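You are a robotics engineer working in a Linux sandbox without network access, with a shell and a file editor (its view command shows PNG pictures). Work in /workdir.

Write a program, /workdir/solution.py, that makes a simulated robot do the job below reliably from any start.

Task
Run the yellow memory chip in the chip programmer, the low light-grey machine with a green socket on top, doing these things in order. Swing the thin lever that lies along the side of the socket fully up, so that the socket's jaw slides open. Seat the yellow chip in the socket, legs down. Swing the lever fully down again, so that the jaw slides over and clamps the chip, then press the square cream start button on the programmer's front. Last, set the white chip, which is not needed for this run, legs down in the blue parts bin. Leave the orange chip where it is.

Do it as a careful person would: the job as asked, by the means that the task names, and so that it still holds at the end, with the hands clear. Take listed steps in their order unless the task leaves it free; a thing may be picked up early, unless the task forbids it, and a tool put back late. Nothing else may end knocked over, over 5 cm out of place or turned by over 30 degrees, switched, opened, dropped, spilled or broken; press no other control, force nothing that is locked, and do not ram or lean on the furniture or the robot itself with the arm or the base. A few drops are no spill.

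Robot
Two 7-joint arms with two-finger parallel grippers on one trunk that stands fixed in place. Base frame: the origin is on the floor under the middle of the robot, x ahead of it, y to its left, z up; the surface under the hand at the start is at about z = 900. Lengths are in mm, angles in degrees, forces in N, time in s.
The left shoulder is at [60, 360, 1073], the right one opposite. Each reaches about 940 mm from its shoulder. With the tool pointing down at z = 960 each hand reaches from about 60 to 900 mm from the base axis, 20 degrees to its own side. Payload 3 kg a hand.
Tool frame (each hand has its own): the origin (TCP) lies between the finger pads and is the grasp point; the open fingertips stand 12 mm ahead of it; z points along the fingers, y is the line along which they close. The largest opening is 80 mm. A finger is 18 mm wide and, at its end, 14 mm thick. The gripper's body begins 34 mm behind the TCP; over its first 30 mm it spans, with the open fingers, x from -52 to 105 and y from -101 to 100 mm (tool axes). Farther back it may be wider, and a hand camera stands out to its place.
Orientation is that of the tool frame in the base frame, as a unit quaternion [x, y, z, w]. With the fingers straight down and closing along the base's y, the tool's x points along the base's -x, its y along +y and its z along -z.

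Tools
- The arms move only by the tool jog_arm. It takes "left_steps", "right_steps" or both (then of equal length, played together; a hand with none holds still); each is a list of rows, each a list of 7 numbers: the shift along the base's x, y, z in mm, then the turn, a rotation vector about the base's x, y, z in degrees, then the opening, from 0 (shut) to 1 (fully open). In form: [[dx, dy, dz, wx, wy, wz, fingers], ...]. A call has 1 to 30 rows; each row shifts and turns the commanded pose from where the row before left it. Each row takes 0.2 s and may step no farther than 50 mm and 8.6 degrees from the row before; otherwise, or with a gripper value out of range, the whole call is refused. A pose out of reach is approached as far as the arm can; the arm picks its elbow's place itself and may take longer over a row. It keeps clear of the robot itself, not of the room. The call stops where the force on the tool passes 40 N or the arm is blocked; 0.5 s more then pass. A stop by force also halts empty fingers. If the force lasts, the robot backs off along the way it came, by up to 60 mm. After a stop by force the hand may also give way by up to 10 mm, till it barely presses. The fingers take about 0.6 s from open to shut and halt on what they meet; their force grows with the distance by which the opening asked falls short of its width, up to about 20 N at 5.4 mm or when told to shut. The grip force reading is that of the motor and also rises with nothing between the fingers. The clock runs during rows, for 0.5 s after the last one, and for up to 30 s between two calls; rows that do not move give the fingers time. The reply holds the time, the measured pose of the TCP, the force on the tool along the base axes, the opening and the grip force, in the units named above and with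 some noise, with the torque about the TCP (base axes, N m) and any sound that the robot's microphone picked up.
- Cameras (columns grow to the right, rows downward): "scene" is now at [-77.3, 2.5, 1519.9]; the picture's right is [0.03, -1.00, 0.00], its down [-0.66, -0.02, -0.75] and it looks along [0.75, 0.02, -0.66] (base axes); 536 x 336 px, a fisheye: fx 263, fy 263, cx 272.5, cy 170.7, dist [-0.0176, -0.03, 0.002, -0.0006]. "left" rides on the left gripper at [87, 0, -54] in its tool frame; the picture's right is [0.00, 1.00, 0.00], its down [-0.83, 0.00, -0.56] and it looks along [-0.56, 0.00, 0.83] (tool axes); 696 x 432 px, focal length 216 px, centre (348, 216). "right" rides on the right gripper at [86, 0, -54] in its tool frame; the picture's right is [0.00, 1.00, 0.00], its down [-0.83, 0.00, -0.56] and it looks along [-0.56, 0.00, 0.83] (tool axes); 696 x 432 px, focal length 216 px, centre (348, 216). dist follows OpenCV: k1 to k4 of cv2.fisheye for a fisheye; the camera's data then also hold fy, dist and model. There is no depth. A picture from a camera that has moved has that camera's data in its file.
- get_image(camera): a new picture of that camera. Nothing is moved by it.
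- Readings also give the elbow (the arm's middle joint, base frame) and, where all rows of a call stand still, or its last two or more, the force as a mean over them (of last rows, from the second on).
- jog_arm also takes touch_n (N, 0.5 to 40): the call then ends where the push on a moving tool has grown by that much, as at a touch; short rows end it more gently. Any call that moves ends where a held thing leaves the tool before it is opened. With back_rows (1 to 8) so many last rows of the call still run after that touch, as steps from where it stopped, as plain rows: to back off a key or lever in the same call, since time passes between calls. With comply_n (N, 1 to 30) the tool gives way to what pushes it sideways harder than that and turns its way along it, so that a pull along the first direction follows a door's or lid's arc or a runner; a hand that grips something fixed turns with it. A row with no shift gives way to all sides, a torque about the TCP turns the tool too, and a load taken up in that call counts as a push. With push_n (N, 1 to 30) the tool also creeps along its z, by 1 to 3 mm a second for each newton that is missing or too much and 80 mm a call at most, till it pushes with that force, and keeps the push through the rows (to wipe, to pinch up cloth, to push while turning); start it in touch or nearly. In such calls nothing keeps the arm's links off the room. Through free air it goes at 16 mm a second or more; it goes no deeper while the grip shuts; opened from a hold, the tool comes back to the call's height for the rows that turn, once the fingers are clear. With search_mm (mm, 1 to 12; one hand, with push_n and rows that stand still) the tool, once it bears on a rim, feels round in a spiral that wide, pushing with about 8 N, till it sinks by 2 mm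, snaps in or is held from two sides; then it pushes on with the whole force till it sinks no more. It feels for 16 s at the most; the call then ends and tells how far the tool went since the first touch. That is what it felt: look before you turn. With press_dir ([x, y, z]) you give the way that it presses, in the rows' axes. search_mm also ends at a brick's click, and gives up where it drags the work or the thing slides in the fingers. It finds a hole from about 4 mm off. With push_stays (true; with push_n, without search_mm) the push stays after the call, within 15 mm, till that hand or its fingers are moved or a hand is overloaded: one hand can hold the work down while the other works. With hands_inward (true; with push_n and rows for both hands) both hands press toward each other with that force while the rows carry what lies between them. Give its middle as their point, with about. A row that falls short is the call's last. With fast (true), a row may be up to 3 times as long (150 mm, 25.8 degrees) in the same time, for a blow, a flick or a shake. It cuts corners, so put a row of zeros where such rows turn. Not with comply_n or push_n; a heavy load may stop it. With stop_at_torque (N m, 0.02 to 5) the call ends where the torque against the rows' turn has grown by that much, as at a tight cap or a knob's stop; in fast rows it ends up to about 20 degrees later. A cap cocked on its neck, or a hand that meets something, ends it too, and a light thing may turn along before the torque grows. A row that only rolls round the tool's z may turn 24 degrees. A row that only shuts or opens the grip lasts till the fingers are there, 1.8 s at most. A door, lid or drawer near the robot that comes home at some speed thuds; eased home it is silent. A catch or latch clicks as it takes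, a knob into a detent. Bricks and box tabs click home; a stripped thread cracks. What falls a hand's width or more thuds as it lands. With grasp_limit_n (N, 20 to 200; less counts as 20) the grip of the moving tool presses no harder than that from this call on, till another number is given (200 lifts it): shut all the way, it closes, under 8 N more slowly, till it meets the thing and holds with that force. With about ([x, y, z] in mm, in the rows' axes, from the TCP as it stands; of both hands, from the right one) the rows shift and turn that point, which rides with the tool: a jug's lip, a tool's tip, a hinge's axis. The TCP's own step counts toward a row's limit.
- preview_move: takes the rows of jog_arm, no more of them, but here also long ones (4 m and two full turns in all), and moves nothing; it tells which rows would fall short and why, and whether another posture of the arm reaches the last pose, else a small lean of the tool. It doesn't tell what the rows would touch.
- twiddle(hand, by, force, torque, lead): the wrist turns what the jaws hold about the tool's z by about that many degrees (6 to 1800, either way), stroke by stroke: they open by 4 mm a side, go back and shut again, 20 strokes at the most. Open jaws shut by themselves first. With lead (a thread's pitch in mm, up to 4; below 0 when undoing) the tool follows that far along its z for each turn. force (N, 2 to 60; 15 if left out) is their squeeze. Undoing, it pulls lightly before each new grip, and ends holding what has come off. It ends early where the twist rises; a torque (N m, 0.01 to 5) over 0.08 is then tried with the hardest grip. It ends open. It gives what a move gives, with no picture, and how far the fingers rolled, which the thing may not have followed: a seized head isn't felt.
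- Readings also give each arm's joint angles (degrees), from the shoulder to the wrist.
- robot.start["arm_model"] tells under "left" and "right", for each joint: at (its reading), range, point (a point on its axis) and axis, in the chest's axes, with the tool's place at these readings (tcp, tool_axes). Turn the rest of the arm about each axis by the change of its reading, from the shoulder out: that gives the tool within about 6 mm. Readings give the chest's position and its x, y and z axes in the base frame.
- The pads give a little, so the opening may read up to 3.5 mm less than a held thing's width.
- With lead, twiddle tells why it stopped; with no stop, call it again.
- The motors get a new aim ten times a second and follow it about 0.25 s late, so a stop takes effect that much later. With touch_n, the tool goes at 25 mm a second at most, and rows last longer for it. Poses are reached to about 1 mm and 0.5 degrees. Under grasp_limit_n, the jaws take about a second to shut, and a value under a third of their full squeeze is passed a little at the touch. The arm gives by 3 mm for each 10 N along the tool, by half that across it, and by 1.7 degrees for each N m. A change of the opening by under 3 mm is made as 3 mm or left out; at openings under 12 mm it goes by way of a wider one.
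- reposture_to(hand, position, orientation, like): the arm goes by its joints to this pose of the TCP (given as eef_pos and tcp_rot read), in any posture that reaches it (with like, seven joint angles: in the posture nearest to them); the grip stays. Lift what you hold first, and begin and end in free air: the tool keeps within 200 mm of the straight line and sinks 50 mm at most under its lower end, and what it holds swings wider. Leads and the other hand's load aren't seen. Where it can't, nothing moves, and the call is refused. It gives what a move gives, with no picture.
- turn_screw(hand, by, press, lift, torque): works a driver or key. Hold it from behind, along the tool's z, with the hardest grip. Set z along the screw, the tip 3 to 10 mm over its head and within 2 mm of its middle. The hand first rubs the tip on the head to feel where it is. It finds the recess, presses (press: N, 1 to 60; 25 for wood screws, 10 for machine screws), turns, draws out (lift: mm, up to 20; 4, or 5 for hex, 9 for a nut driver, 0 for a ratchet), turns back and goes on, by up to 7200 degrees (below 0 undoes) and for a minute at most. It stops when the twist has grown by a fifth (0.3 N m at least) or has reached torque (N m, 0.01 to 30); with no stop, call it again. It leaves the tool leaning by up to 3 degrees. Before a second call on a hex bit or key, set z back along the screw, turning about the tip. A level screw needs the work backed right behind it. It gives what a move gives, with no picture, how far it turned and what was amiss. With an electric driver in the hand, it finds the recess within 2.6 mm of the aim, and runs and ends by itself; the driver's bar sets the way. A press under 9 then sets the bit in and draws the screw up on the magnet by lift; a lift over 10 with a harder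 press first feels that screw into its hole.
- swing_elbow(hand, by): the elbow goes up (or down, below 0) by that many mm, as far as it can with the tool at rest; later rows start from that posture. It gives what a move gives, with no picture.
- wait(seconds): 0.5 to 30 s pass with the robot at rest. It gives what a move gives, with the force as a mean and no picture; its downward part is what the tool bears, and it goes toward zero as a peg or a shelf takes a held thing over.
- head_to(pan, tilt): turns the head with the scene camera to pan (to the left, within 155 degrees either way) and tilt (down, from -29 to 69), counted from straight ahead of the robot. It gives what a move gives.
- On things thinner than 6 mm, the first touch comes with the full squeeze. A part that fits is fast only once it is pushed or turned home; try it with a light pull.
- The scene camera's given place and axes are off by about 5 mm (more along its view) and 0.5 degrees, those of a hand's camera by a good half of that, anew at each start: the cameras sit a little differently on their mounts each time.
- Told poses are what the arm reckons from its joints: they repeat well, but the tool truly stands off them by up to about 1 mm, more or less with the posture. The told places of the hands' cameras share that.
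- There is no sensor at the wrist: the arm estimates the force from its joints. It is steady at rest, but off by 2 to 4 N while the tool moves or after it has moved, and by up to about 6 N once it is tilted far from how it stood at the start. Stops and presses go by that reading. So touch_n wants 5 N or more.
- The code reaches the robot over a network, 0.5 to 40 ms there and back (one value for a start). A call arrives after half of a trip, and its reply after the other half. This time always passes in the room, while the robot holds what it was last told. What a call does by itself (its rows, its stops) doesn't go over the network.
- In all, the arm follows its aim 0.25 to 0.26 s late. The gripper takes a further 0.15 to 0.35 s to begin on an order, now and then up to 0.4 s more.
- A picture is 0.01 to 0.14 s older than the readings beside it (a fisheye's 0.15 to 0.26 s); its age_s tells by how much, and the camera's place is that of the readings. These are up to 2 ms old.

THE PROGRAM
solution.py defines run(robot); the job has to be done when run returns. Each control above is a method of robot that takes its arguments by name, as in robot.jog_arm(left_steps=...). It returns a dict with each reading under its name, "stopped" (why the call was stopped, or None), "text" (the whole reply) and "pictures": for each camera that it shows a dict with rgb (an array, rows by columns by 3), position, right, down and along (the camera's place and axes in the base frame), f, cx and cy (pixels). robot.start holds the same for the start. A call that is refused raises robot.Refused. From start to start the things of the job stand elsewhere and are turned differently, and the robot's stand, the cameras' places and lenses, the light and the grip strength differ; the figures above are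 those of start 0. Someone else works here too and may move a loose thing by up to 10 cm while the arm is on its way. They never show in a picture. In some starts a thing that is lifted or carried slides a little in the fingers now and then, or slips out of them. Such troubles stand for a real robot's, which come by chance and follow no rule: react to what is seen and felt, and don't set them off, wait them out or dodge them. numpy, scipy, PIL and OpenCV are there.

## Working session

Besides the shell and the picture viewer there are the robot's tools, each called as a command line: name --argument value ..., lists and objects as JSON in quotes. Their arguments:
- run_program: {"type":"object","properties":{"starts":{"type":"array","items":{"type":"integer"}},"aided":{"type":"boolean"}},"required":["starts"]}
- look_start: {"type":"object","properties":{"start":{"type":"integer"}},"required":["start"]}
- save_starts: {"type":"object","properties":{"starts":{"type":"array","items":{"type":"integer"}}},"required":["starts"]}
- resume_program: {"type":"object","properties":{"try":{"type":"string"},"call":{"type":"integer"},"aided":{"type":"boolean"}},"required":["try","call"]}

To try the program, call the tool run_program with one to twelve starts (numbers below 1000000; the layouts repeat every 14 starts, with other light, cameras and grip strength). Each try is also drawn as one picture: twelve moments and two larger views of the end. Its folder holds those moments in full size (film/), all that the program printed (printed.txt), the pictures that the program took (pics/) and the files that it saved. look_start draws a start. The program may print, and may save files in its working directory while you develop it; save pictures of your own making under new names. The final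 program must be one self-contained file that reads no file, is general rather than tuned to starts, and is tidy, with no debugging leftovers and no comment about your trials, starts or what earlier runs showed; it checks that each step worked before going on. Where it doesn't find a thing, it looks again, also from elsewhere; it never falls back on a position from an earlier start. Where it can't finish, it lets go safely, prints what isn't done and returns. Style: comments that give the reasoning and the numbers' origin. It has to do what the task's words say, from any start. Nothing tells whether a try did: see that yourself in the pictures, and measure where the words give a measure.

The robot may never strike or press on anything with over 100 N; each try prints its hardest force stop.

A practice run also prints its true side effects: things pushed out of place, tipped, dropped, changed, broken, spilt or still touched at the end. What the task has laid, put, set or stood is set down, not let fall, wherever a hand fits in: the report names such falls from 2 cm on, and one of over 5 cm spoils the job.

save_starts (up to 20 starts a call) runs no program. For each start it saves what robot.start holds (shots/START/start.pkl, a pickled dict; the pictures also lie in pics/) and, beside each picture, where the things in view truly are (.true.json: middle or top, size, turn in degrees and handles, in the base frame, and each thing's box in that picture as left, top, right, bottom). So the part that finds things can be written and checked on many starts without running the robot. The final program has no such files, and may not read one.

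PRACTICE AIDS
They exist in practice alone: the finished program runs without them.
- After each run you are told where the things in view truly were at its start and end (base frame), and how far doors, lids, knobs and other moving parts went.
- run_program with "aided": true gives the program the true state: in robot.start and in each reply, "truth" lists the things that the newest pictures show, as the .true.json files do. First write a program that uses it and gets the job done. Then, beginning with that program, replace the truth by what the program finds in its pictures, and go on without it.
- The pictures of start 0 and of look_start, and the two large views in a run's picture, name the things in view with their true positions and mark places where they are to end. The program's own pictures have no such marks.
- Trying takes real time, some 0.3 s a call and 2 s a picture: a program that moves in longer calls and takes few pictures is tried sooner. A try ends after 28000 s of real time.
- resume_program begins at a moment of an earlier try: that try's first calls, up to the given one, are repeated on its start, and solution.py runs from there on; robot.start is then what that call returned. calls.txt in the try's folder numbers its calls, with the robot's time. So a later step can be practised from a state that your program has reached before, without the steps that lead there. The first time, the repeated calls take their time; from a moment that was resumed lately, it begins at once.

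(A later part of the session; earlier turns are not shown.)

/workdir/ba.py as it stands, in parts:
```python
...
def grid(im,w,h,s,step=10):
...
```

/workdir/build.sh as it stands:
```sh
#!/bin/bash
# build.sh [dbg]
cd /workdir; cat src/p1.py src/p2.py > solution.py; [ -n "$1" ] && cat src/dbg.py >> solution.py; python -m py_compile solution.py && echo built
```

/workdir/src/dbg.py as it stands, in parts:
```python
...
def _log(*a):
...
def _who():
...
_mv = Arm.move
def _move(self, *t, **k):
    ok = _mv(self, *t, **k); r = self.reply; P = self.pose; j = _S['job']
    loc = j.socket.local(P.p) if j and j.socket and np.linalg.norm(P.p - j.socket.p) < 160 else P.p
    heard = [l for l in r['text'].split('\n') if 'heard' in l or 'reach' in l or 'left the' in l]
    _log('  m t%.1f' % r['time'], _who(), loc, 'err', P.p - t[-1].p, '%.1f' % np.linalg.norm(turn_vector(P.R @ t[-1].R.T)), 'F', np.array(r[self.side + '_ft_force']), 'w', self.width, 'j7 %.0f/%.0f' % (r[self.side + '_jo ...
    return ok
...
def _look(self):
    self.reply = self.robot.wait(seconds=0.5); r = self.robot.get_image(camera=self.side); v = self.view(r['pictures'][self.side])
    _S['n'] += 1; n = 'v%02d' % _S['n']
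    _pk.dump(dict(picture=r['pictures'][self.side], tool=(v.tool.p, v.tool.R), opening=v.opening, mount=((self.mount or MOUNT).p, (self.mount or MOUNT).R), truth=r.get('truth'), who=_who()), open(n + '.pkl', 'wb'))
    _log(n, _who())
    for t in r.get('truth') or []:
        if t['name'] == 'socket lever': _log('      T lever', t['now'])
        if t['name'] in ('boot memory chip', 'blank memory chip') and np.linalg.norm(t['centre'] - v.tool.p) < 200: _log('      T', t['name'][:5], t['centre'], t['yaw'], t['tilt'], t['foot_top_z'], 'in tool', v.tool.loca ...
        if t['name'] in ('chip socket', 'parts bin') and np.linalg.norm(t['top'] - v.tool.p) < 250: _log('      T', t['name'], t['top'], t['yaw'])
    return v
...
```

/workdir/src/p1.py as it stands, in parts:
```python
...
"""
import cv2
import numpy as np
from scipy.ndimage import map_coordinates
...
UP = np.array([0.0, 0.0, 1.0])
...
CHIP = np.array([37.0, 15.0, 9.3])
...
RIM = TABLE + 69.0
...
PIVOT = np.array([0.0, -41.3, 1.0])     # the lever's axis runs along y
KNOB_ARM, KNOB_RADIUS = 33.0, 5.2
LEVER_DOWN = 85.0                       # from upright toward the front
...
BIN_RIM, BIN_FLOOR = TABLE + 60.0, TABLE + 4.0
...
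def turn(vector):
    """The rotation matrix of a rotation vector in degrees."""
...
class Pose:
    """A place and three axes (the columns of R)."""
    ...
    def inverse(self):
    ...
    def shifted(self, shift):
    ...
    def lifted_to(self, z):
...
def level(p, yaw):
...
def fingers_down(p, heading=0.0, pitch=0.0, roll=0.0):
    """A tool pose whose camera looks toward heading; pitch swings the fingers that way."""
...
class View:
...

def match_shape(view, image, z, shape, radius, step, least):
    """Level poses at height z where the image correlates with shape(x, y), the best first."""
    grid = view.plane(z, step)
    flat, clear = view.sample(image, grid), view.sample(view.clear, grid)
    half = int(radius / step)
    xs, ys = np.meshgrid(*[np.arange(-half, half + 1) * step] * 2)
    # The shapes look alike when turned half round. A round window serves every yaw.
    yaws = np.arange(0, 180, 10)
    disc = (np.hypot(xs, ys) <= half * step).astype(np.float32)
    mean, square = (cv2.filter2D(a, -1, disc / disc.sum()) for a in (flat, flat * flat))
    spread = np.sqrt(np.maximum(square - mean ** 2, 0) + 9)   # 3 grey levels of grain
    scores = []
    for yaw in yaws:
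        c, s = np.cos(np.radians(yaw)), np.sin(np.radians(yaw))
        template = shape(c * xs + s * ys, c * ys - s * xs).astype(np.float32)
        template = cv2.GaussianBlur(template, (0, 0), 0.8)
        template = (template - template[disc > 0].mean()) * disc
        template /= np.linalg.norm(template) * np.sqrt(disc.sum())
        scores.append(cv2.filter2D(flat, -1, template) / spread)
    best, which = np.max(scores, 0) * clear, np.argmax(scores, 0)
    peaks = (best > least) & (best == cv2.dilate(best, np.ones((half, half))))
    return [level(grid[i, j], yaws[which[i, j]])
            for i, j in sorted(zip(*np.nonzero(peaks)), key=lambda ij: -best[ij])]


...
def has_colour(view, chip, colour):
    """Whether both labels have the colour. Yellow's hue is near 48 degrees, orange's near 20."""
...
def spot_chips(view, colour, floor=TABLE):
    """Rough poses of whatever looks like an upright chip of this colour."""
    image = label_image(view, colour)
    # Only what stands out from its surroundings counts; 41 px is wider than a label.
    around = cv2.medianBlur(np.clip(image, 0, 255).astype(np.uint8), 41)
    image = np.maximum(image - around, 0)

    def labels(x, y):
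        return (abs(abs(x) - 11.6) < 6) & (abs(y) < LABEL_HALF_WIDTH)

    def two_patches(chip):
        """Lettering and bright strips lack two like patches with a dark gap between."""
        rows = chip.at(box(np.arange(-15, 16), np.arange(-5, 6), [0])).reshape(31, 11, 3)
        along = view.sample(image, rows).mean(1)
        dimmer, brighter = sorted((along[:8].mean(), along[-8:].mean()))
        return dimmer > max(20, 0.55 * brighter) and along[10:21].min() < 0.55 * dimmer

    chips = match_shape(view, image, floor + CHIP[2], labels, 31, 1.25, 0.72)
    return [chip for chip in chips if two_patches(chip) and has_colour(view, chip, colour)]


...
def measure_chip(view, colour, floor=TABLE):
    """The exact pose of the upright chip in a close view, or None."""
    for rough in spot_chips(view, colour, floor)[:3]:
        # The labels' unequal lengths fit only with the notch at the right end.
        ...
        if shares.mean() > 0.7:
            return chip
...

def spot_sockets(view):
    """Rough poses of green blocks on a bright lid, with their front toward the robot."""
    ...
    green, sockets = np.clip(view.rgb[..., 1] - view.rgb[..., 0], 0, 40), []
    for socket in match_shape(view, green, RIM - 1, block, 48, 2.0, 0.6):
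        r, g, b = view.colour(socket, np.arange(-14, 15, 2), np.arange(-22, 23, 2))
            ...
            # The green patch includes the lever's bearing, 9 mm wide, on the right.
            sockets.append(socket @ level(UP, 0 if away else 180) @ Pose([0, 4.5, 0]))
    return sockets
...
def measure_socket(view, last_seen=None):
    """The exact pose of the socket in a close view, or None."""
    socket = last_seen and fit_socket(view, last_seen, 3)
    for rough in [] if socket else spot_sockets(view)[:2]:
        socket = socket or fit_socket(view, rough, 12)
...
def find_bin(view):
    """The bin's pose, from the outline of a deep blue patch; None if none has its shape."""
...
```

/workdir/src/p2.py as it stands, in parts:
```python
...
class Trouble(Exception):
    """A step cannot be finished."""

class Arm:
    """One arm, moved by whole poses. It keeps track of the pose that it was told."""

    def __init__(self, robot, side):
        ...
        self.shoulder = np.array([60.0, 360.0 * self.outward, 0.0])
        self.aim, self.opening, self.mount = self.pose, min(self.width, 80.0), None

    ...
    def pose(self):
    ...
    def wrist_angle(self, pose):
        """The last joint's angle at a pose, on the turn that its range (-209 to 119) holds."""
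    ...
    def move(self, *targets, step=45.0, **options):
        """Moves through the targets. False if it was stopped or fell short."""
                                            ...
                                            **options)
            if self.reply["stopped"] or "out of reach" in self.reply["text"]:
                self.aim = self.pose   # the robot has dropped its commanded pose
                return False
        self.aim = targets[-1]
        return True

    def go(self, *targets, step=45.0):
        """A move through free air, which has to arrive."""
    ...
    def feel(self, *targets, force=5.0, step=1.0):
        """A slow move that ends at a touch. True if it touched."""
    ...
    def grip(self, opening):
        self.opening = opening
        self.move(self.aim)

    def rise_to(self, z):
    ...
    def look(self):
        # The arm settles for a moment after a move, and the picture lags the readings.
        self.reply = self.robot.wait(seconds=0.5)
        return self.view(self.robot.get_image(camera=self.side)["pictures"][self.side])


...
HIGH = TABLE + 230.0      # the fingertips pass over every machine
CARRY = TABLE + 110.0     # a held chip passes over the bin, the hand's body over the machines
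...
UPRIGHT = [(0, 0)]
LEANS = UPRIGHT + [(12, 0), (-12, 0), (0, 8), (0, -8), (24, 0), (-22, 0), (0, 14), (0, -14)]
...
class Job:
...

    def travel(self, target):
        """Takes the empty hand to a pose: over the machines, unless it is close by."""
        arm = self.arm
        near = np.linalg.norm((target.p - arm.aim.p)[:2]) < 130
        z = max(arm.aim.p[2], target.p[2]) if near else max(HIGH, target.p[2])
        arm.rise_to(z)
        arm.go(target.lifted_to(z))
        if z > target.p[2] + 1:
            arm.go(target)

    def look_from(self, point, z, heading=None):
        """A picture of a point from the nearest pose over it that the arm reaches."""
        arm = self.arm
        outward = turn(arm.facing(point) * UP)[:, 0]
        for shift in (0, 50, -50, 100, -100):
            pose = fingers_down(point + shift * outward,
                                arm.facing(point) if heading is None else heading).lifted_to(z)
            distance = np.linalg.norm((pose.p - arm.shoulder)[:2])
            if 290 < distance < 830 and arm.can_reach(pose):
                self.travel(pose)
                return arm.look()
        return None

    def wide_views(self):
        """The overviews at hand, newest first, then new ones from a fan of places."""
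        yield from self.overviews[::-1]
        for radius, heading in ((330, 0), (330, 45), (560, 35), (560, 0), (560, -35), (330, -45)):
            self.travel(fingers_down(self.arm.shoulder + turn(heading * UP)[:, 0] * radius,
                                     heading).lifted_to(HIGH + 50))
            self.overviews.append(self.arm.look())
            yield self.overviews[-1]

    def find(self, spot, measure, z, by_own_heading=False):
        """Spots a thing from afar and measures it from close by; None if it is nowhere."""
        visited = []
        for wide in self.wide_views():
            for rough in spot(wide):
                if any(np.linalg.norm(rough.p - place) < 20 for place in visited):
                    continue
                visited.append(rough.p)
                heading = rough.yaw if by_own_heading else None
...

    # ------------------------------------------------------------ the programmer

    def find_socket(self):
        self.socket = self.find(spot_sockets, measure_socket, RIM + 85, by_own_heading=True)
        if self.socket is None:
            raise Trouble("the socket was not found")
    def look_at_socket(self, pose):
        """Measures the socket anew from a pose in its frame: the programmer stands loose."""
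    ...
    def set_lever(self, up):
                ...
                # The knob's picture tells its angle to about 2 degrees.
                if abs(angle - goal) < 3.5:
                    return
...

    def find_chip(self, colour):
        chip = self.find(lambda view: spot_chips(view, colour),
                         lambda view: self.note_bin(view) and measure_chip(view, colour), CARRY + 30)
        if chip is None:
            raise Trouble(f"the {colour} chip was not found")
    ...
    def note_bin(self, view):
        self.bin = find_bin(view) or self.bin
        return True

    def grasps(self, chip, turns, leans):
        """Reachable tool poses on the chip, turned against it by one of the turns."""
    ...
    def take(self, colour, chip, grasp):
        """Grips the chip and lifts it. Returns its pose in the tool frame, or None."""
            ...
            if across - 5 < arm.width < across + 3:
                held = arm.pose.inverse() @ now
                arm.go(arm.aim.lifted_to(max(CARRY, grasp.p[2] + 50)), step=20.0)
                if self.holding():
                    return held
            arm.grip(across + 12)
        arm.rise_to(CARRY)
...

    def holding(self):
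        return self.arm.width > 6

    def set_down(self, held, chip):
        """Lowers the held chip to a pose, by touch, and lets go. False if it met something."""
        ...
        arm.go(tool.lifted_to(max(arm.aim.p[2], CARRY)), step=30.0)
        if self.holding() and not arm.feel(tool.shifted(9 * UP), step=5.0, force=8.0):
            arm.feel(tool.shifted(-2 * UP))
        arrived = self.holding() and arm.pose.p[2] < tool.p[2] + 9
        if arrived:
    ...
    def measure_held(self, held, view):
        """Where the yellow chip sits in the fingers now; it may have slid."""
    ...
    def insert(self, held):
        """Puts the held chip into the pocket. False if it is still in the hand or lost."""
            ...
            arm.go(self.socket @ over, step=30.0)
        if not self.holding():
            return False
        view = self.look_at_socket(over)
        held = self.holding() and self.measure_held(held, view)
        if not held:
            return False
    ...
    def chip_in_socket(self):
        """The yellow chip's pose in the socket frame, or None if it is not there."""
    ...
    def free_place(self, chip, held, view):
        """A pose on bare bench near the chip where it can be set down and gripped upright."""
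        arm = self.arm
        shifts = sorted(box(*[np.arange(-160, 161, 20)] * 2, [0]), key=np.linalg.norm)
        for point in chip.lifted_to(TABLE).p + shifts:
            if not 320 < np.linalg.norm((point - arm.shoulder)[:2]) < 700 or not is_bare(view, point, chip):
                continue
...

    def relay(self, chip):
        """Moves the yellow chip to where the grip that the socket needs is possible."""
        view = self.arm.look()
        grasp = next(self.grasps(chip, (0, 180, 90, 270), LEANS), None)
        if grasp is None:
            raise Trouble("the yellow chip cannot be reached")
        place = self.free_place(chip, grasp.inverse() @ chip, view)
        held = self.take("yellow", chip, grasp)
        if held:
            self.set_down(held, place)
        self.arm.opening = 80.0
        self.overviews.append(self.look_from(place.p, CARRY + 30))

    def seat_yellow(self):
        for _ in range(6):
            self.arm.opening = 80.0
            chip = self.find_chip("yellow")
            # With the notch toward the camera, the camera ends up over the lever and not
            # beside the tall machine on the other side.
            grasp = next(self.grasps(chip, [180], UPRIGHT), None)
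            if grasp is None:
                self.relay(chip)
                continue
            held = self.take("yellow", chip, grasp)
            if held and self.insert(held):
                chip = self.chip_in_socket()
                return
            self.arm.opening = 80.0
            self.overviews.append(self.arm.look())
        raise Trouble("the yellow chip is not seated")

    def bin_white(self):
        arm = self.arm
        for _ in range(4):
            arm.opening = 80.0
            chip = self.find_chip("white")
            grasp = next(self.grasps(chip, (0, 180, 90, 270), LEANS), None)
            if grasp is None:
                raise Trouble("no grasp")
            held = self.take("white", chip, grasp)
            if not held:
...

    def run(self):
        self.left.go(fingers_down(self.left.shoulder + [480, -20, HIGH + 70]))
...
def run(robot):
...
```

run_program --starts '[1,2,5,8,9,11]' --aided true

```text
start 1: the program ran to its end; ended at 154 s after 118 calls; force stops 0; side effects: none; picture: runs/009_start1/film.png
truly, at the start (base frame, mm): socket lever middle [696.0, -682.0, 972.0], turned to 85.0 degrees (shut 0.0, open 85.0); boot memory chip middle [354.0, -283.0, 905.0], turned -135.0 degrees; chip socket top [743.0, -671.0, 964.0], turned -135.0 degrees; chip programmer start button middle [645.0, -664.0, 933.0], slid to -0.0 (shut 0.0, open 3.0); blank memory chip middle [638.0, 20.0, 905.0], turned -55.0 degrees; parts bin top [593.0, -176.0, 904.0], turned 32.0 degrees; test memory chip middle [619.0, -343.0, 905.0], turned -135.0 degrees; rechargeable cell middle [261.0, -692.0, 907.0], turned -135.0 degrees
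truly, at the end (base frame, mm): socket lever middle [696.0, -684.0, 972.0], turned to 84.9 degrees (shut 0.0, open 85.0); boot memory chip middle [742.0, -671.0, 969.0], turned -134.0 degrees; chip socket top [743.0, -673.0, 964.0], turned -134.0 degrees; chip programmer start button middle [645.0, -667.0, 933.0], slid to -0.0 (shut 0.0, open 3.0); blank memory chip middle [592.0, -174.0, 909.0], turned -114.0 degrees; parts bin top [593.0, -176.0, 904.0], turned 32.0 degrees; test memory chip middle [619.0, -343.0, 905.0], turned -135.0 degrees; resistor substrate middle [795.0, -251.0, 909.0], turned -135.0 degrees; resistor substrate middle [840.0, -206.0, 909.0], turned -135.0 degrees; black work tray top [863.0, -184.0, 903.0], turned -135.0 degrees; resistor substrate middle [885.0, -161.0, 909.0], turned -135.0 degrees; chip eraser start button middle [755.0, -463.0, 933.0], slid to -0.0 (shut 0.0, open 3.0); resistance tester start button middle [907.0, -311.0, 933.0], slid to -0.0 (shut 0.0, open 3.0); resistor substrate middle [931.0, -116.0, 909.0], turned -135.0 degrees; eraser drawer middle [840.0, -465.0, 973.0], slid to 0.0 (shut 0.0, open 115.0)
truly, parts that move: socket lever turns from 0 (shut) to 85 (open) degrees: 85 at the start, -0 to 85 on the way, 84.9 at the end; chip programmer start button slides from 0 (shut) to 3 (open) mm: -0 at the start, -0 to 3 on the way, -0 at the end; socket jaw slides from 0 (shut) to 4 (open) mm: 4.3 at the start, -0 to 4.3 on the way, 4.3 at the end; eraser drawer slides from 0 (shut) to 115 (open) mm: 0 at the start, 0 to 0 on the way, 0 at the end; chip eraser start button slides from 0 (shut) to 3 (open) mm: -0 at the start, -0 to -0 on the way, -0 at the end; cell charger start button slides from 0 (shut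) to 3 (open) mm: -0 at the start, -0 to -0 on the way, -0 at the end; trim stage start button slides from 0 (shut) to 3 (open) mm: -0 at the start, -0 to -0 on the way, -0 at the end; resistance tester start button slides from 0 (shut) to 3 (open) mm: -0 at the start, -0 to -0 on the way, -0 at the end

start 2: the program ran to its end; ended at 163 s after 118 calls; force stops 0; side effects: none; picture: runs/009_start2/film.png
truly, at the start (base frame, mm): socket lever middle [696.0, -682.0, 972.0], turned to 85.0 degrees (shut 0.0, open 85.0); boot memory chip middle [340.0, -277.0, 905.0], turned -18.0 degrees; chip socket top [743.0, -671.0, 964.0], turned -135.0 degrees; chip programmer start button middle [645.0, -664.0, 933.0], slid to -0.0 (shut 0.0, open 3.0); blank memory chip middle [665.0, 33.0, 905.0], turned -124.0 degrees; parts bin top [523.0, -173.0, 904.0], turned 166.0 degrees; circuit board middle [209.0, -802.0, 905.0], turned -135.0 degrees; rechargeable cell middle [261.0, -692.0, 907.0], turned -135.0 degrees; rechargeable cell middle [288.0, -718.0, 907.0], turned -135.0 degrees; air nozzle middle [308.0, -781.0, 913.0], turned -135.0 degrees; air nozzle middle [343.0, -746.0, 913.0], turned -135.0 degrees; ultrasonic bath start button middle [313.0, -905.0, 933.0], slid to -0.0 (shut 0.0, open 3.0); flux brush middle [283.0, -877.0, 905.0], turned -135.0 degrees; sponge middle [110.0, -951.0, 916.0]; bath cup middle [418.0, -926.0, 1001.0], turned -45.0 degrees; ultrasonic bath middle [418.0, -926.0, 954.0], turned -45.0 degrees
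truly, at the end (base frame, mm): socket lever middle [695.0, -684.0, 972.0], turned to 84.9 degrees (shut 0.0, open 85.0); boot memory chip middle [740.0, -672.0, 969.0], turned -134.0 degrees; chip socket top [742.0, -673.0, 964.0], turned -134.0 degrees; chip programmer start button middle [644.0, -667.0, 933.0], slid to -0.0 (shut 0.0, open 3.0); blank memory chip middle [522.0, -174.0, 909.0], turned -138.0 degrees; parts bin top [523.0, -173.0, 904.0], turned 166.0 degrees; test memory chip middle [619.0, -343.0, 905.0], turned -135.0 degrees; resistor substrate middle [795.0, -251.0, 909.0], turned -135.0 degrees; resistor substrate middle [840.0, -206.0, 909.0], turned -135.0 degrees; black work tray top [863.0, -184.0, 903.0], turned -135.0 degrees; chip eraser start button middle [755.0, -463.0, 933.0], slid to -0.0 (shut 0.0, open 3.0); resistor substrate middle [885.0, -161.0, 909.0], turned -135.0 degrees
truly, parts that move: socket lever turns from 0 (shut) to 85 (open) degrees: 85 at the start, -0 to 85 on the way, 84.9 at the end; chip programmer start button slides from 0 (shut) to 3 (open) mm: -0 at the start, -0 to 3 on the way, -0 at the end; ultrasonic bath start button slides from 0 (shut) to 3 (open) mm: -0 at the start, -0 to -0 on the way, -0 at the end; socket jaw slides from 0 (shut) to 4 (open) mm: 4.3 at the start, -0 to 4.3 on the way, 4.3 at the end; eraser drawer slides from 0 (shut) to 115 (open) mm: 0 at the start, 0 to 0 on the way, 0 at the end; chip eraser start button slides from 0 (shut) to 3 (open) mm: -0 at the start, -0 to -0 on the way, -0 at the end; cell charger start button slides from 0 (shut) to 3 (open) mm: -0 at the start, -0 to -0 on the way, -0 at the end; trim stage start button slides from 0 (shut) to 3 (open) mm: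 -0 at the start, -0 to -0 on the way, -0 at the end

start 5: the program ran to its end; ended at 132 s after 106 calls; force stops 0; side effects: none; picture: runs/009_start5/film.png
truly, at the start (base frame, mm): socket lever middle [696.0, -682.0, 972.0], turned to 85.0 degrees (shut 0.0, open 85.0); boot memory chip middle [354.0, -283.0, 905.0], turned -135.0 degrees; chip socket top [743.0, -671.0, 964.0], turned -135.0 degrees; chip programmer start button middle [645.0, -664.0, 933.0], slid to -0.0 (shut 0.0, open 3.0); blank memory chip middle [648.0, 28.0, 905.0], turned -1.0 degrees; parts bin top [590.0, -109.0, 904.0], turned 154.0 degrees; circuit board middle [209.0, -802.0, 905.0], turned -135.0 degrees; rechargeable cell middle [261.0, -692.0, 907.0], turned -135.0 degrees; rechargeable cell middle [288.0, -718.0, 907.0], turned -135.0 degrees; air nozzle middle [308.0, -781.0, 913.0], turned -135.0 degrees; air nozzle middle [343.0, -746.0, 913.0], turned -135.0 degrees; ultrasonic bath start button middle [313.0, -905.0, 933.0], slid to -0.0 (shut 0.0, open 3.0); flux brush middle [283.0, -877.0, 905.0], turned -135.0 degrees; bath cup middle [418.0, -926.0, 1001.0], turned -45.0 degrees; sponge middle [110.0, -951.0, 916.0]; ultrasonic bath middle [418.0, -926.0, 954.0], turned -45.0 degrees
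truly, at the end (base frame, mm): socket lever middle [695.0, -683.0, 972.0], turned to 84.9 degrees (shut 0.0, open 85.0); boot memory chip middle [741.0, -670.0, 969.0], turned -135.0 degrees; chip socket top [743.0, -672.0, 964.0], turned -135.0 degrees; chip programmer start button middle [645.0, -666.0, 933.0], slid to -0.0 (shut 0.0, open 3.0); blank memory chip middle [648.0, 28.0, 905.0], turned -1.0 degrees; parts bin top [590.0, -109.0, 904.0], turned 154.0 degrees; lab beaker middle [386.0, -1135.0, 947.0], turned -135.0 degrees; bath cup middle [418.0, -926.0, 1001.0], turned -45.0 degrees; flux dish middle [280.0, -1015.0, 915.0], turned -135.0 degrees; ultrasonic bath middle [418.0, -926.0, 954.0], turned -45.0 degrees; ultrasonic bath plug middle [571.0, -1080.0, 1030.0], turned -135.0 degrees; ultrasonic bath cord middle [527.0, -1050.0, 926.0]; parts scale middle [223.0, -1163.0, 909.0], turned -135.0 degrees; parts scale tare button middle [123.0, -1141.0, 919.0], slid to -0.0 (shut 0.0, open 2.0); spray bottle middle [153.0, -1283.0, 1012.0], turned -45.0 degrees; sponge middle [110.0, -951.0, 916.0]
truly, parts that move: socket lever turns from 0 (shut) to 85 (open) degrees: 85 at the start, -0 to 85 on the way, 84.9 at the end; chip programmer start button slides from 0 (shut) to 3 (open) mm: -0 at the start, -0 to 3 on the way, -0 at the end; ultrasonic bath start button slides from 0 (shut) to 3 (open) mm: -0 at the start, -0 to -0 on the way, -0 at the end; socket jaw slides from 0 (shut) to 4 (open) mm: 4.3 at the start, -0 to 4.3 on the way, 4.3 at the end; eraser drawer slides from 0 (shut) to 115 (open) mm: 0 at the start, 0 to 0 on the way, 0 at the end; chip eraser start button slides from 0 (shut) to 3 (open) mm: -0 at the start, -0 to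 -0 on the way, -0 at the end; cell charger start button slides from 0 (shut) to 3 (open) mm: -0 at the start, -0 to -0 on the way, -0 at the end; parts scale tare button slides from 0 (shut) to 2 (open) mm: -0 at the start, -0 to -0 on the way, -0 at the end
Not done: the arm did not reach its pose

start 8: the program ran to its end; ended at 157 s after 120 calls; force stops 0; side effects: none; picture: runs/009_start8/film.png
truly, at the start (base frame, mm): socket lever middle [696.0, -682.0, 972.0], turned to 85.0 degrees (shut 0.0, open 85.0); boot memory chip middle [354.0, -283.0, 905.0], turned -135.0 degrees; chip socket top [743.0, -671.0, 964.0], turned -135.0 degrees; chip programmer start button middle [645.0, -664.0, 933.0], slid to -0.0 (shut 0.0, open 3.0); blank memory chip middle [682.0, 21.0, 905.0], turned 2.0 degrees; parts bin top [637.0, -126.0, 904.0], turned -137.0 degrees; rechargeable cell middle [261.0, -692.0, 907.0], turned -135.0 degrees; rechargeable cell middle [288.0, -718.0, 907.0], turned -135.0 degrees; air nozzle middle [343.0, -746.0, 913.0], turned -135.0 degrees; air nozzle middle [308.0, -781.0, 913.0], turned -135.0 degrees; cell charger start button middle [525.0, -806.0, 933.0], slid to -0.0 (shut 0.0, open 3.0); test memory chip middle [619.0, -343.0, 905.0], turned -135.0 degrees; circuit board middle [209.0, -802.0, 905.0], turned -135.0 degrees
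truly, at the end (base frame, mm): boot memory chip middle [740.0, -671.0, 969.0], turned -134.0 degrees; chip socket top [742.0, -673.0, 964.0], turned -134.0 degrees; blank memory chip middle [541.0, -154.0, 909.0], turned 10.0 degrees; parts bin top [544.0, -155.0, 904.0], turned -137.0 degrees; test memory chip middle [619.0, -343.0, 905.0], turned -135.0 degrees; resistor substrate middle [795.0, -251.0, 909.0], turned -135.0 degrees; resistor substrate middle [840.0, -206.0, 909.0], turned -135.0 degrees; black work tray top [863.0, -184.0, 903.0], turned -135.0 degrees; resistor substrate middle [885.0, -161.0, 909.0], turned -135.0 degrees; chip eraser start button middle [755.0, -463.0, 933.0], slid to -0.0 (shut 0.0, open 3.0); resistor substrate middle [931.0, -116.0, 909.0], turned -135.0 degrees
truly, parts that move: socket lever turns from 0 (shut) to 85 (open) degrees: 85 at the start, -0 to 85 on the way, 84.9 at the end; chip programmer start button slides from 0 (shut) to 3 (open) mm: -0 at the start, -0 to 3 on the way, -0 at the end; cell charger start button slides from 0 (shut) to 3 (open) mm: -0 at the start, -0 to -0 on the way, -0 at the end; socket jaw slides from 0 (shut) to 4 (open) mm: 4.3 at the start, -0 to 4.3 on the way, 4.3 at the end; eraser drawer slides from 0 (shut) to 115 (open) mm: 0 at the start, 0 to 0 on the way, 0 at the end; chip eraser start button slides from 0 (shut) to 3 (open) mm: -0 at the start, -0 to -0 on the way, -0 at the end; trim stage start button slides from 0 (shut) to 3 (open) mm: -0 at the start, -0 to -0 on the way, -0 at the end

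start 9: the program ran to its end; ended at 194 s after 145 calls; force stops 0; side effects: none; picture: runs/009_start9/film.png
truly, at the start (base frame, mm): socket lever middle [696.0, -682.0, 972.0], turned to 85.0 degrees (shut 0.0, open 85.0); boot memory chip middle [368.0, -270.0, 905.0], turned 75.0 degrees; chip socket top [743.0, -671.0, 964.0], turned -135.0 degrees; chip programmer start button middle [645.0, -664.0, 933.0], slid to -0.0 (shut 0.0, open 3.0); blank memory chip middle [682.0, 19.0, 905.0], turned -116.0 degrees; parts bin top [540.0, -204.0, 904.0], turned -27.0 degrees; circuit board middle [209.0, -802.0, 905.0], turned -135.0 degrees; rechargeable cell middle [261.0, -692.0, 907.0], turned -135.0 degrees; rechargeable cell middle [288.0, -718.0, 907.0], turned -135.0 degrees; air nozzle middle [308.0, -781.0, 913.0], turned -135.0 degrees; ultrasonic bath start button middle [313.0, -905.0, 933.0], slid to -0.0 (shut 0.0, open 3.0); air nozzle middle [343.0, -746.0, 913.0], turned -135.0 degrees; flux brush middle [283.0, -877.0, 905.0], turned -135.0 degrees; bath cup middle [418.0, -926.0, 1001.0], turned -45.0 degrees; sponge middle [110.0, -951.0, 916.0]; ultrasonic bath middle [418.0, -926.0, 954.0], turned -45.0 degrees
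truly, at the end (base frame, mm): boot memory chip middle [741.0, -671.0, 969.0], turned -135.0 degrees; chip socket top [742.0, -672.0, 964.0], turned -135.0 degrees; blank memory chip middle [539.0, -205.0, 909.0], turned -150.0 degrees; parts bin top [540.0, -204.0, 904.0], turned -27.0 degrees; test memory chip middle [619.0, -343.0, 905.0], turned -135.0 degrees; resistor substrate middle [795.0, -251.0, 909.0], turned -135.0 degrees; resistor substrate middle [840.0, -206.0, 909.0], turned -135.0 degrees; chip eraser start button middle [755.0, -463.0, 933.0], slid to -0.0 (shut 0.0, open 3.0); black work tray top [863.0, -184.0, 903.0], turned -135.0 degrees; resistor substrate middle [885.0, -161.0, 909.0], turned -135.0 degrees; eraser drawer middle [840.0, -465.0, 973.0], slid to 0.0 (shut 0.0, open 115.0); resistance tester start button middle [907.0, -311.0, 933.0], slid to -0.0 (shut 0.0, open 3.0)
truly, parts that move: socket lever turns from 0 (shut) to 85 (open) degrees: 85 at the start, -0 to 85 on the way, 84.9 at the end; chip programmer start button slides from 0 (shut) to 3 (open) mm: -0 at the start, -0 to 2.9 on the way, -0 at the end; ultrasonic bath start button slides from 0 (shut) to 3 (open) mm: -0 at the start, -0 to -0 on the way, -0 at the end; socket jaw slides from 0 (shut) to 4 (open) mm: 4.3 at the start, -0 to 4.3 on the way, 4.3 at the end; eraser drawer slides from 0 (shut) to 115 (open) mm: 0 at the start, 0 to 0 on the way, 0 at the end; chip eraser start button slides from 0 (shut) to 3 (open) mm: -0 at the start, -0 to -0 on the way, -0 at the end; probe arm turns from 0 (shut) to 95 (open) degrees: 95 at the start, 95 to 95 on the way, 95 at the end; cell charger start button slides from 0 (shut) to 3 (open) mm: -0 at the start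, -0 to -0 on the way, -0 at the end

start 11: the program ran to its end; ended at 45 s after 37 calls; force stops 0; side effects: none; picture: runs/009_start11/film.png
truly, at the start (base frame, mm): socket lever middle [660.0, -717.0, 972.0], turned to 85.0 degrees (shut 0.0, open 85.0); boot memory chip middle [313.0, -296.0, 905.0], turned -140.0 degrees; chip socket top [707.0, -707.0, 964.0], turned -135.0 degrees; chip programmer start button middle [610.0, -700.0, 933.0], slid to -0.0 (shut 0.0, open 3.0); blank memory chip middle [622.0, -14.0, 905.0], turned -45.0 degrees; parts bin top [463.0, -314.0, 904.0], turned 56.0 degrees; test memory chip middle [584.0, -378.0, 905.0], turned -135.0 degrees; chip eraser start button middle [719.0, -498.0, 933.0], slid to -0.0 (shut 0.0, open 3.0)
truly, at the end (base frame, mm): boot memory chip middle [313.0, -296.0, 905.0], turned -140.0 degrees; blank memory chip middle [622.0, -14.0, 905.0], turned -45.0 degrees; parts bin top [463.0, -314.0, 904.0], turned 56.0 degrees; test memory chip middle [584.0, -378.0, 905.0], turned -135.0 degrees; resistor substrate middle [760.0, -287.0, 909.0], turned -135.0 degrees; chip eraser start button middle [719.0, -498.0, 933.0], slid to -0.0 (shut 0.0, open 3.0)
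truly, parts that move: socket lever turns from 0 (shut) to 85 (open) degrees: 85 at the start, -0 to 85 on the way, 0 at the end; chip programmer start button slides from 0 (shut) to 3 (open) mm: -0 at the start, -0 to -0 on the way, -0 at the end; chip eraser start button slides from 0 (shut) to 3 (open) mm: -0 at the start, -0 to -0 on the way, -0 at the end; socket jaw slides from 0 (shut) to 4 (open) mm: 4.3 at the start, -0 to 4.3 on the way, 0 at the end; eraser drawer slides from 0 (shut) to 115 (open) mm: 0 at the start, 0 to 0 on the way, 0 at the end; cell charger start button slides from 0 (shut) to 3 (open) mm: -0 at the start, -0 to -0 on the way, -0 at the end
Not done: there is no free place to set the chip down
```

```bash
cd /workdir; python sumlog.py 009; tail -n 22 runs/009_start5/log.txt | cut -c1-230; tail -n 8 runs/009_start11/log.txt | cut -c1-150; grep -n 'find_bin\|parts bin' runs/009_start8/log.txt | cut -c1-80
```

```text
009_start1 L82.5/85.0 L9.5/9.6 L0.25/0.0 T [-0.8 -0.2 7.7] y-0.2 t0.3 H [-0.6 -0.1 7.5] y0.1 t0.1 C [-0.6 1. 4.6] y-90.1 t0.1 L0.0/0.0 L72.75/74.7 L82.5/85.0 T [0.5 -1.1 8.9] y-89.9 t0.3 
009_start11 L83.5/85.0 L9.0/9.6 L0.5/0.0 Not done: there is no free place to set the chip down
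009_start2 L82.25/85.0 L10.25/10.5 L0.0/0.0 T [0.8 -0.1 6.2] y-0.2 t0.1 H [0.1 -0. 6.3] y-0.1 t0.1 C [-0.7 -0.3 4.3] y-90.1 t0.6 L0.5/0.0 L72.5/74.3 L82.75/85.0 T [-0.7 -0.8 6.7] y-0.1 t0.1 
009_start5 L83.25/85.0 L9.0/8.8 L0.25/0.0 T [-0.4 0.5 6.6] y-0.4 t0.0 H [0.6 0.1 8.4] y0.0 t0.2 C [-0.3 0.8 4.7] y-90.2 t0.3 L0.5/0.0 L74.5/75.9 L83.5/85.0 measure_chip None measure_chip None !rise_to:['right hand out of reach, approached as far as the arm can: row 2 (row 2: the arm !rise_to:['right hand out of reach, approached as far as the arm can: row 1 (row 1: the arm Not done: the arm did not reach its pose
009_start8 L83.5/85.0 L9.75/9.8 L0.25/0.0 T [0.1 0.1 6.9] y0.2 t0.2 H [0.1 -0. 6.5] y0.3 t0.5 C [0.6 0.6 4.7] y-90.0 t0.7 L0.0/0.0 L73.25/75.1 L83.25/85.0 T [0.9 -1.1 7.9] y-90.3 t0.3 
009_start9 L83.75/85.0 L8.75/8.9 L-0.25/0.0 T [-0.3 1.1 7.3] y-179.9 t0.3 T [-1. 0.5 8.1] y-0.3 t0.1 H [-0.8 -0.1 7.9] y0.0 t0.3 C [0.2 0.1 4.1] y-90.1 t0.3 L0.0/0.0 L74.5/76.2 L83.0/85.0 T [0.8 0.2 9.4] y-0.1 t0.2 
  m t113.4 press_button<_press [-115.9  -64.9  -28.6] err [-1.  -0.   0.4] 0.2 F [0.7 0.  2.4] w 0.0 j7 35/18  
  m t114.6 rise_to<press_button<_press [-115.7  -65.1   67.6] err [-1.  -0.3 -0.4] 0.3 F [0.8 0.3 1.7] w 0.0 j7 31/18  
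  m t115.9 _press [-130.3   -0.7   67.6] err [-0.7 -0.3 -0.4] 0.5 F [-0.4 -0.1  1. ] w 79.6 j7 22/24  
v12 _press
      T lever 84.9
      T boot  [741.0, -670.0, 969.0] -135.0 0 [964.0, 973.0] in tool [-128.     1.2   66.7]
      T chip socket [743.0, -672.0, 964.0] -135.0
  m t118.8 rise_to<travel<look_from<close_look [ 649.  -581.3 1130.3] err [-1.  -0.2  0.3] 0.4 F [ 1.1  0.4 -0.2] w 79.6 j7 23/24  
  m t122.1 travel<look_from<close_look<find [  346.2 -1057.4  1130.4] err [-0.   0.6  0.4] 0.2 F [ 0.3 -0.2  1.2] w 79.6 j7 -5/-0  
  m t123.2 travel<look_from<close_look<find [  345.1 -1058.5  1040.4] err [-1.1 -0.5  0.4] 0.1 F [ 1.8 -0.8  1.4] w 79.6 j7 -7/-0  
v13 look_from<close_look<find<find_chip<bin_
      T lever 84.9
    > find_bin None
    > measure_chip None
  m t126.5 travel<look_from<close_look<find [  359.2 -1077.8  1040.8] err [-0.2  0.4  0.8] 0.2 F [ 0.1 -0.9  0.7] w 79.6 j7 -5/-0  
v14 look_from<close_look<find<find_chip<bin_
      T lever 84.9
    > find_bin None
    > measure_chip None
  m t130.8 rise_to<travel<look_from<close_look [  358.1 -1077.   1070.7] err [ -1.3   1.2 -59.3] 0.3 F [ 0.7 -0.2  1.2] w 79.6 j7 -3/-0  ['right hand out of reach, approached as far as the arm can: row 2 (row 2: the arm is stretch
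  m t131.6 rise_to<travel<look_from<close_look [  357.9 -1075.8  1075. ] err [ -1.5   2.4 -55. ] 0.3 F [1.7 0.2 0.4] w 79.6 j7 -3/-0  ['right hand out of reach, approached as far as the arm can: row 1 (row 1: the arm is stretched;
END cpu 9
      T boot  [313.0, -296.0, 905.0] -140.0 0 [900.0, 909.0] in tool [ 50.1  -1.  134.3]
      T parts bin [463.0, -314.0, 904.0] 56.0
    > find_bin [ 463.9 -316.4  960. ] yaw 55.7 tilt 0.0
    > measure_chip [ 313.1 -295.4  909.4] yaw -140.4 tilt 0.0
v06 relay<seat_yellow
      T boot  [313.0, -296.0, 905.0] -140.0 0 [900.0, 909.0] in tool [ 49.9  -1.  134.4]
      T parts bin [463.0, -314.0, 904.0] 56.0
END cpu 5
2:    > find_bin [ 637.6 -128.7  960. ] yaw 42.7 tilt 0.0
3:    > find_bin [ 639.5 -128.6  960. ] yaw 42.8 tilt 0.0
48:    > find_bin [ 641.6 -124.6  960. ] yaw 42.2 tilt 0.0
132:      T parts bin [637.0, -126.0, 904.0] -137.0
133:    > find_bin None
139:      T parts bin [544.0, -155.0, 904.0] -137.0
150:      T parts bin [544.0, -155.0, 904.0] -137.0
151:    > find_bin [ 542.6 -152.9  960. ] yaw 43.2 tilt 0.0
155:      T parts bin [544.0, -155.0, 904.0] -137.0
156:    > find_bin [ 544.4 -155.7  960. ] yaw 43.1 tilt 0.0
166:      T parts bin [544.0, -155.0, 904.0] -137.0
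```

```bash
cd /workdir; python - <<'E'
s=open('src/p1.py').read()
s=s.replace("KNOB_ARM, KNOB_RADIUS = 33.0, 5.2","KNOB_ARM, KNOB_RADIUS = 32.6, 5.2")
s=s.replace('''    return [level(grid[i, j], yaws[which[i, j]])
            for i, j in sorted(zip(*np.nonzero(peaks)), key=lambda ij: -best[ij])]''','''    return [Sighting(best[i, j], level(grid[i, j], yaws[which[i, j]]))
            for i, j in sorted(zip(*np.nonzero(peaks)), key=lambda ij: -best[ij])]''')
s=s.replace("import cv2\n","from collections import namedtuple\n\nimport cv2\n",1)
s=s.replace('''def match_shape(view''','''Sighting = namedtuple("Sighting", "score pose")


def match_shape(view''')
s=s.replace('''    chips = match_shape(view, image, floor + CHIP[2], labels, 31, 1.25, 0.72)
    return [chip for chip in chips if two_patches(chip) and has_colour(view, chip, colour)]''','''    return [seen for seen in match_shape(view, image, floor + CHIP[2], labels, 31, 1.25, 0.72)
            if two_patches(seen.pose) and has_colour(view, seen.pose, colour)]''')
s=s.replace("for rough in spot_chips(view, colour, floor)[:3]:","for _, rough in spot_chips(view, colour, floor)[:3]:")
s=s.replace("for socket in match_shape(view, green,","for score, socket in match_shape(view, green,")
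s=s.replace("sockets.append(socket @ level(UP, 0 if away else 180) @ Pose([0, 4.5, 0]))","socket = socket @ level(UP, 0 if away else 180) @ Pose([0, 4.5, 0])\n            sockets.append(Sighting(score, socket))")
s=s.replace("for rough in [] if socket else spot_sockets(view)[:2]:","for _, rough in [] if socket else spot_sockets(view)[:2]:")
open('src/p1.py','w').write(s)

s=open('src/p2.py').read()
s=s.replace('''class Arm:
''','''class Dropped(Exception):
    """The chip has slipped out of the fingers."""


class Arm:
''')
s=s.replace("self.aim, self.opening, self.mount = self.pose, min(self.width, 80.0), None","self.aim, self.opening = self.pose, min(self.width, 80.0)\n        self.mount, self.loaded = None, False")
s=s.replace('''            if self.reply["stopped"] or "out of reach" in self.reply["text"]:
                self.aim = self.pose   # the robot has dropped its commanded pose
                return False
        self.aim = targets[-1]
        return True
''','''            arrived = not self.reply["stopped"] and "out of reach" not in self.reply["text"]
            # After a stop the robot's own commanded pose is where the tool stands.
            self.aim = targets[-1] if arrived and first + 30 >= len(rows) else self.pose
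            self.check_load()
            if not arrived:
                return False
        return True

    def check_load(self):
        # Even on its narrowest side a chip keeps the fingers 6 mm apart.
        if self.loaded and self.width < 5:
            self.loaded = False
            raise Dropped
''')
s=s.replace('''        self.opening = opening
        self.move(self.aim)
''','''        self.opening, self.loaded = opening, False
        self.move(self.aim)
''')
s=s.replace('''        self.reply = self.robot.wait(seconds=0.5)
        return self.view(''','''        self.reply = self.robot.wait(seconds=0.5)
        self.check_load()
        return self.view(''')
a=s.index('    def travel(self, target):'); b=s.index('    # ------------------------------------------------------------ the programmer')
s=s[:a]+'''    def travel(self, target):
        """Takes the hand to a pose: over the machines, unless it is close by."""
        arm = self.arm

        def high(pose):
            """The pose lifted, and drawn in to the 700 mm that the arm reaches up there."""
            out = (pose.p - arm.shoulder) * [1, 1, 0]
            inward = out * min(0, 700 / np.linalg.norm(out) - 1)
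            return pose.shifted(inward).lifted_to(max(HIGH, pose.p[2]))

        if np.linalg.norm((target.p - arm.aim.p)[:2]) < 130:
            z = max(arm.aim.p[2], target.p[2])
            stops = [arm.aim.lifted_to(min(z, CARRY + 30))] if arm.aim.p[2] < min(z, CARRY) else []
            stops += [target.lifted_to(CARRY + 30)] if target.p[2] < CARRY < z else []
        else:
            stops = [high(arm.aim), high(target)]
        for stop in stops:
            if min(np.linalg.norm(stop.p - other.p) for other in (arm.aim, target)) > 2:
                arm.go(stop)
        arm.go(target)

    def look_from(self, point, z, heading=None):
        """A picture of a point from the nearest pose over it that the arm reaches, or None."""
        arm = self.arm
        facing = arm.facing(point)
        radius = np.linalg.norm((point - arm.shoulder)[:2])
        if not 150 < radius < 900:
            return None
        # The camera sees 400 mm ahead of the tool from these heights, but only 110 behind.
        radius = np.clip(radius, 300, 700 if z >= HIGH else 760)
        self.travel(fingers_down(arm.shoulder + radius * turn(facing * UP)[:, 0],
                                 facing if heading is None else heading).lifted_to(z))
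        view = arm.look()
        self.bin = find_bin(view) or self.bin
        return view

    def overview(self, point):
        view = self.look_from(point, HIGH)
        if view:
            self.overviews.append(view)
        return view

    def candidates(self, spot, hint):
        """Places to look at: the hint, what earlier pictures show, then a sweep of the bench."""
        if hint is not None:
            yield hint
        seen = [sighting for view in self.overviews[-6:] for sighting in spot(view)]
        for sighting in sorted(seen, key=lambda sighting: -sighting.score)[:4]:
            yield sighting.pose.p
        for radius, heading in ((300, 0), (300, 50), (560, 35), (560, 0), (560, -35), (300, -50)):
            yield self.arm.shoulder + radius * turn(heading * UP)[:, 0]

    def find(self, spot, measure, hint=None):
        """Spots a thing from over the machines and measures it; None if it is nowhere."""
        visited = []
        for point in self.candidates(spot, hint):
            if any(np.linalg.norm((point - other)[:2]) < 40 for other in visited):
                continue
            visited.append(point)
            # The hand only comes down to what a fresh picture from above confirms.
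            view = self.overview(point)
            for sighting in spot(view)[:2] if view else []:
                if np.linalg.norm((sighting.pose.p - view.tool.p)[:2]) > 220:
                    view = self.overview(sighting.pose.p)
                    near = [other for other in (spot(view) if view else [])
                            if np.linalg.norm(other.pose.p - sighting.pose.p) < 120]
                    if not near:
                        continue
                    sighting = near[0]
                exact = measure(sighting.pose)
                if exact is not None:
                    return exact
        return None

'''+s[b:]
s=s.replace('''        self.socket = self.find(spot_sockets, measure_socket, RIM + 85, by_own_heading=True)
''','''        def measure(rough):
            view = self.look_from(rough.p, RIM + 85, rough.yaw)
            return view and measure_socket(view)

        self.socket = self.find(spot_sockets, measure, self.socket and self.socket.p)
''')
s=s.replace("if abs(angle - goal) < 3.5:","if abs(angle - goal) < 4:")
a=s.index('    def find_chip(self, colour):'); b=s.index('    def grasps(')
s=s[:a]+'''    def find_chip(self, colour, hint):
        def measure(rough):
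            view = self.look_from(rough.p, CARRY + 30)
            return view and measure_chip(view, colour)

        self.arm.opening = 80.0
        chip = self.find(lambda view: spot_chips(view, colour), measure, hint)
        if chip is None:
            raise Trouble(f"the {colour} chip was not found")
        return chip

'''+s[b:]
s=s.replace('''                held = arm.pose.inverse() @ now
                arm.go(arm.aim.lifted_to(max(CARRY, grasp.p[2] + 50)), step=20.0)
                if self.holding():
                    return held
''','''                held, arm.loaded = arm.pose.inverse() @ now, True
                arm.go(arm.aim.lifted_to(max(CARRY, grasp.p[2] + 50)), step=20.0)
                return held
''')
s=s.replace('''    def holding(self):
        return self.arm.width > 6

''','')
s=s.replace("if self.holding() and not arm.feel(tool.shifted(9","if not arm.feel(tool.shifted(9").replace("arrived = self.holding() and arm.pose","arrived = arm.pose")
s=s.replace('''        if not self.holding():
            return False
        view = self.look_at_socket(over)
        held = self.holding() and self.measure_held(held, view)
''','''        held = self.measure_held(held, self.look_at_socket(over))
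''')
s=s.replace("np.arange(-160, 161, 20)","np.arange(-280, 281, 20)").replace("if not 320 < np.linalg.norm((point","if not 300 < np.linalg.norm((point")
a=s.index('    def relay(self, chip):'); b=s.index('    def run(self):')
s=s[:a]+'''    def relay(self, chip):
        """Moves the yellow chip to where the grip that the socket needs is possible."""
        grasp = next(self.grasps(chip, (0, 180, 90, 270), LEANS), None)
        if grasp is None:
            raise Trouble("the yellow chip cannot be reached")
        place = self.free_place(chip, grasp.inverse() @ chip, self.overviews[-1])
        held = self.take("yellow", chip, grasp)
        if held:
            self.set_down(held, place)

    def seat_yellow(self):
        hint = None
        for _ in range(6):
            chip = self.find_chip("yellow", hint)
            # With the notch toward the camera, the camera ends up over the lever and not
            # beside the tall machine on the other side.
            grasp = next(self.grasps(chip, [180], UPRIGHT), None)
            try:
                if grasp is None:
                    self.relay(chip)
                else:
                    held = self.take("yellow", chip, grasp)
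                    if held and self.insert(held):
                        chip = self.chip_in_socket()
                        return
            except Dropped:
                pass
            hint = self.arm.pose.p
        raise Trouble("the yellow chip is not seated")

    def bin_white(self):
        arm, hint = self.arm, None
        for _ in range(4):
            chip = self.find_chip("white", hint)
            grasp = next(self.grasps(chip, (0, 180, 90, 270), LEANS), None)
            if grasp is None:
                raise Trouble("no grasp")
            try:
                held = self.take("white", chip, grasp)
                if not held:
                    continue
                for _ in range(2):
                    # The hand is longer than the bin, and fits into it only along a diagonal.
                    poses = [self.bin @ fingers_down(np.zeros(3), heading) for heading in (57, 123, 237, 303)]
                    tool = min(poses, key=lambda pose: abs(arm.wrist_angle(pose) - arm.wrist_angle(arm.aim)) + 1000 * (abs(arm.wrist_angle(pose) + 45) > 140))
                    arm.go(tool.lifted_to(CARRY + 30), step=30.0)
                    self.bin = find_bin(arm.look()) or self.bin
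                chip = tool @ held
                if self.set_down(held, level([chip.p[0], chip.p[1], BIN_FLOOR + CHIP[2]], chip.yaw)):
                    arm.opening = 80.0
                    arm.go(arm.aim.lifted_to(CARRY + 10))
                    if measure_chip(arm.look(), "white", BIN_FLOOR):
                        return
            except Dropped:
                pass
            hint = arm.pose.p
        raise Trouble("the white chip is not in the bin")

'''+s[b:]
s=s.replace("            self.note_bin(view)\n","            self.bin = find_bin(view) or self.bin\n")
open('src/p2.py','w').write(s)
s=open('src/dbg.py').read()
s=s.replace("    ok = _mv(self, *t, **k); r = self.reply;","    try: ok = _mv(self, *t, **k)\n    except Dropped: _log('  m DROPPED', _who(), 'j7 stopped dropped at', self.pose.p, self.reply['stopped'], [l for l in self.reply['text'].split('\\n') if 'heard' in l]); raise\n    r = self.reply;")
s=s.replace("self.reply = self.robot.wait(seconds=0.5); r =","self.reply = self.robot.wait(seconds=0.5); self.check_load(); r =")
s=s.replace("< 200: _log('      T', t['name'][:5]","< 300: _log('      T', t['name'][:5]")
open('src/dbg.py','w').write(s)
E
./build.sh dbg
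```

```text
built
```

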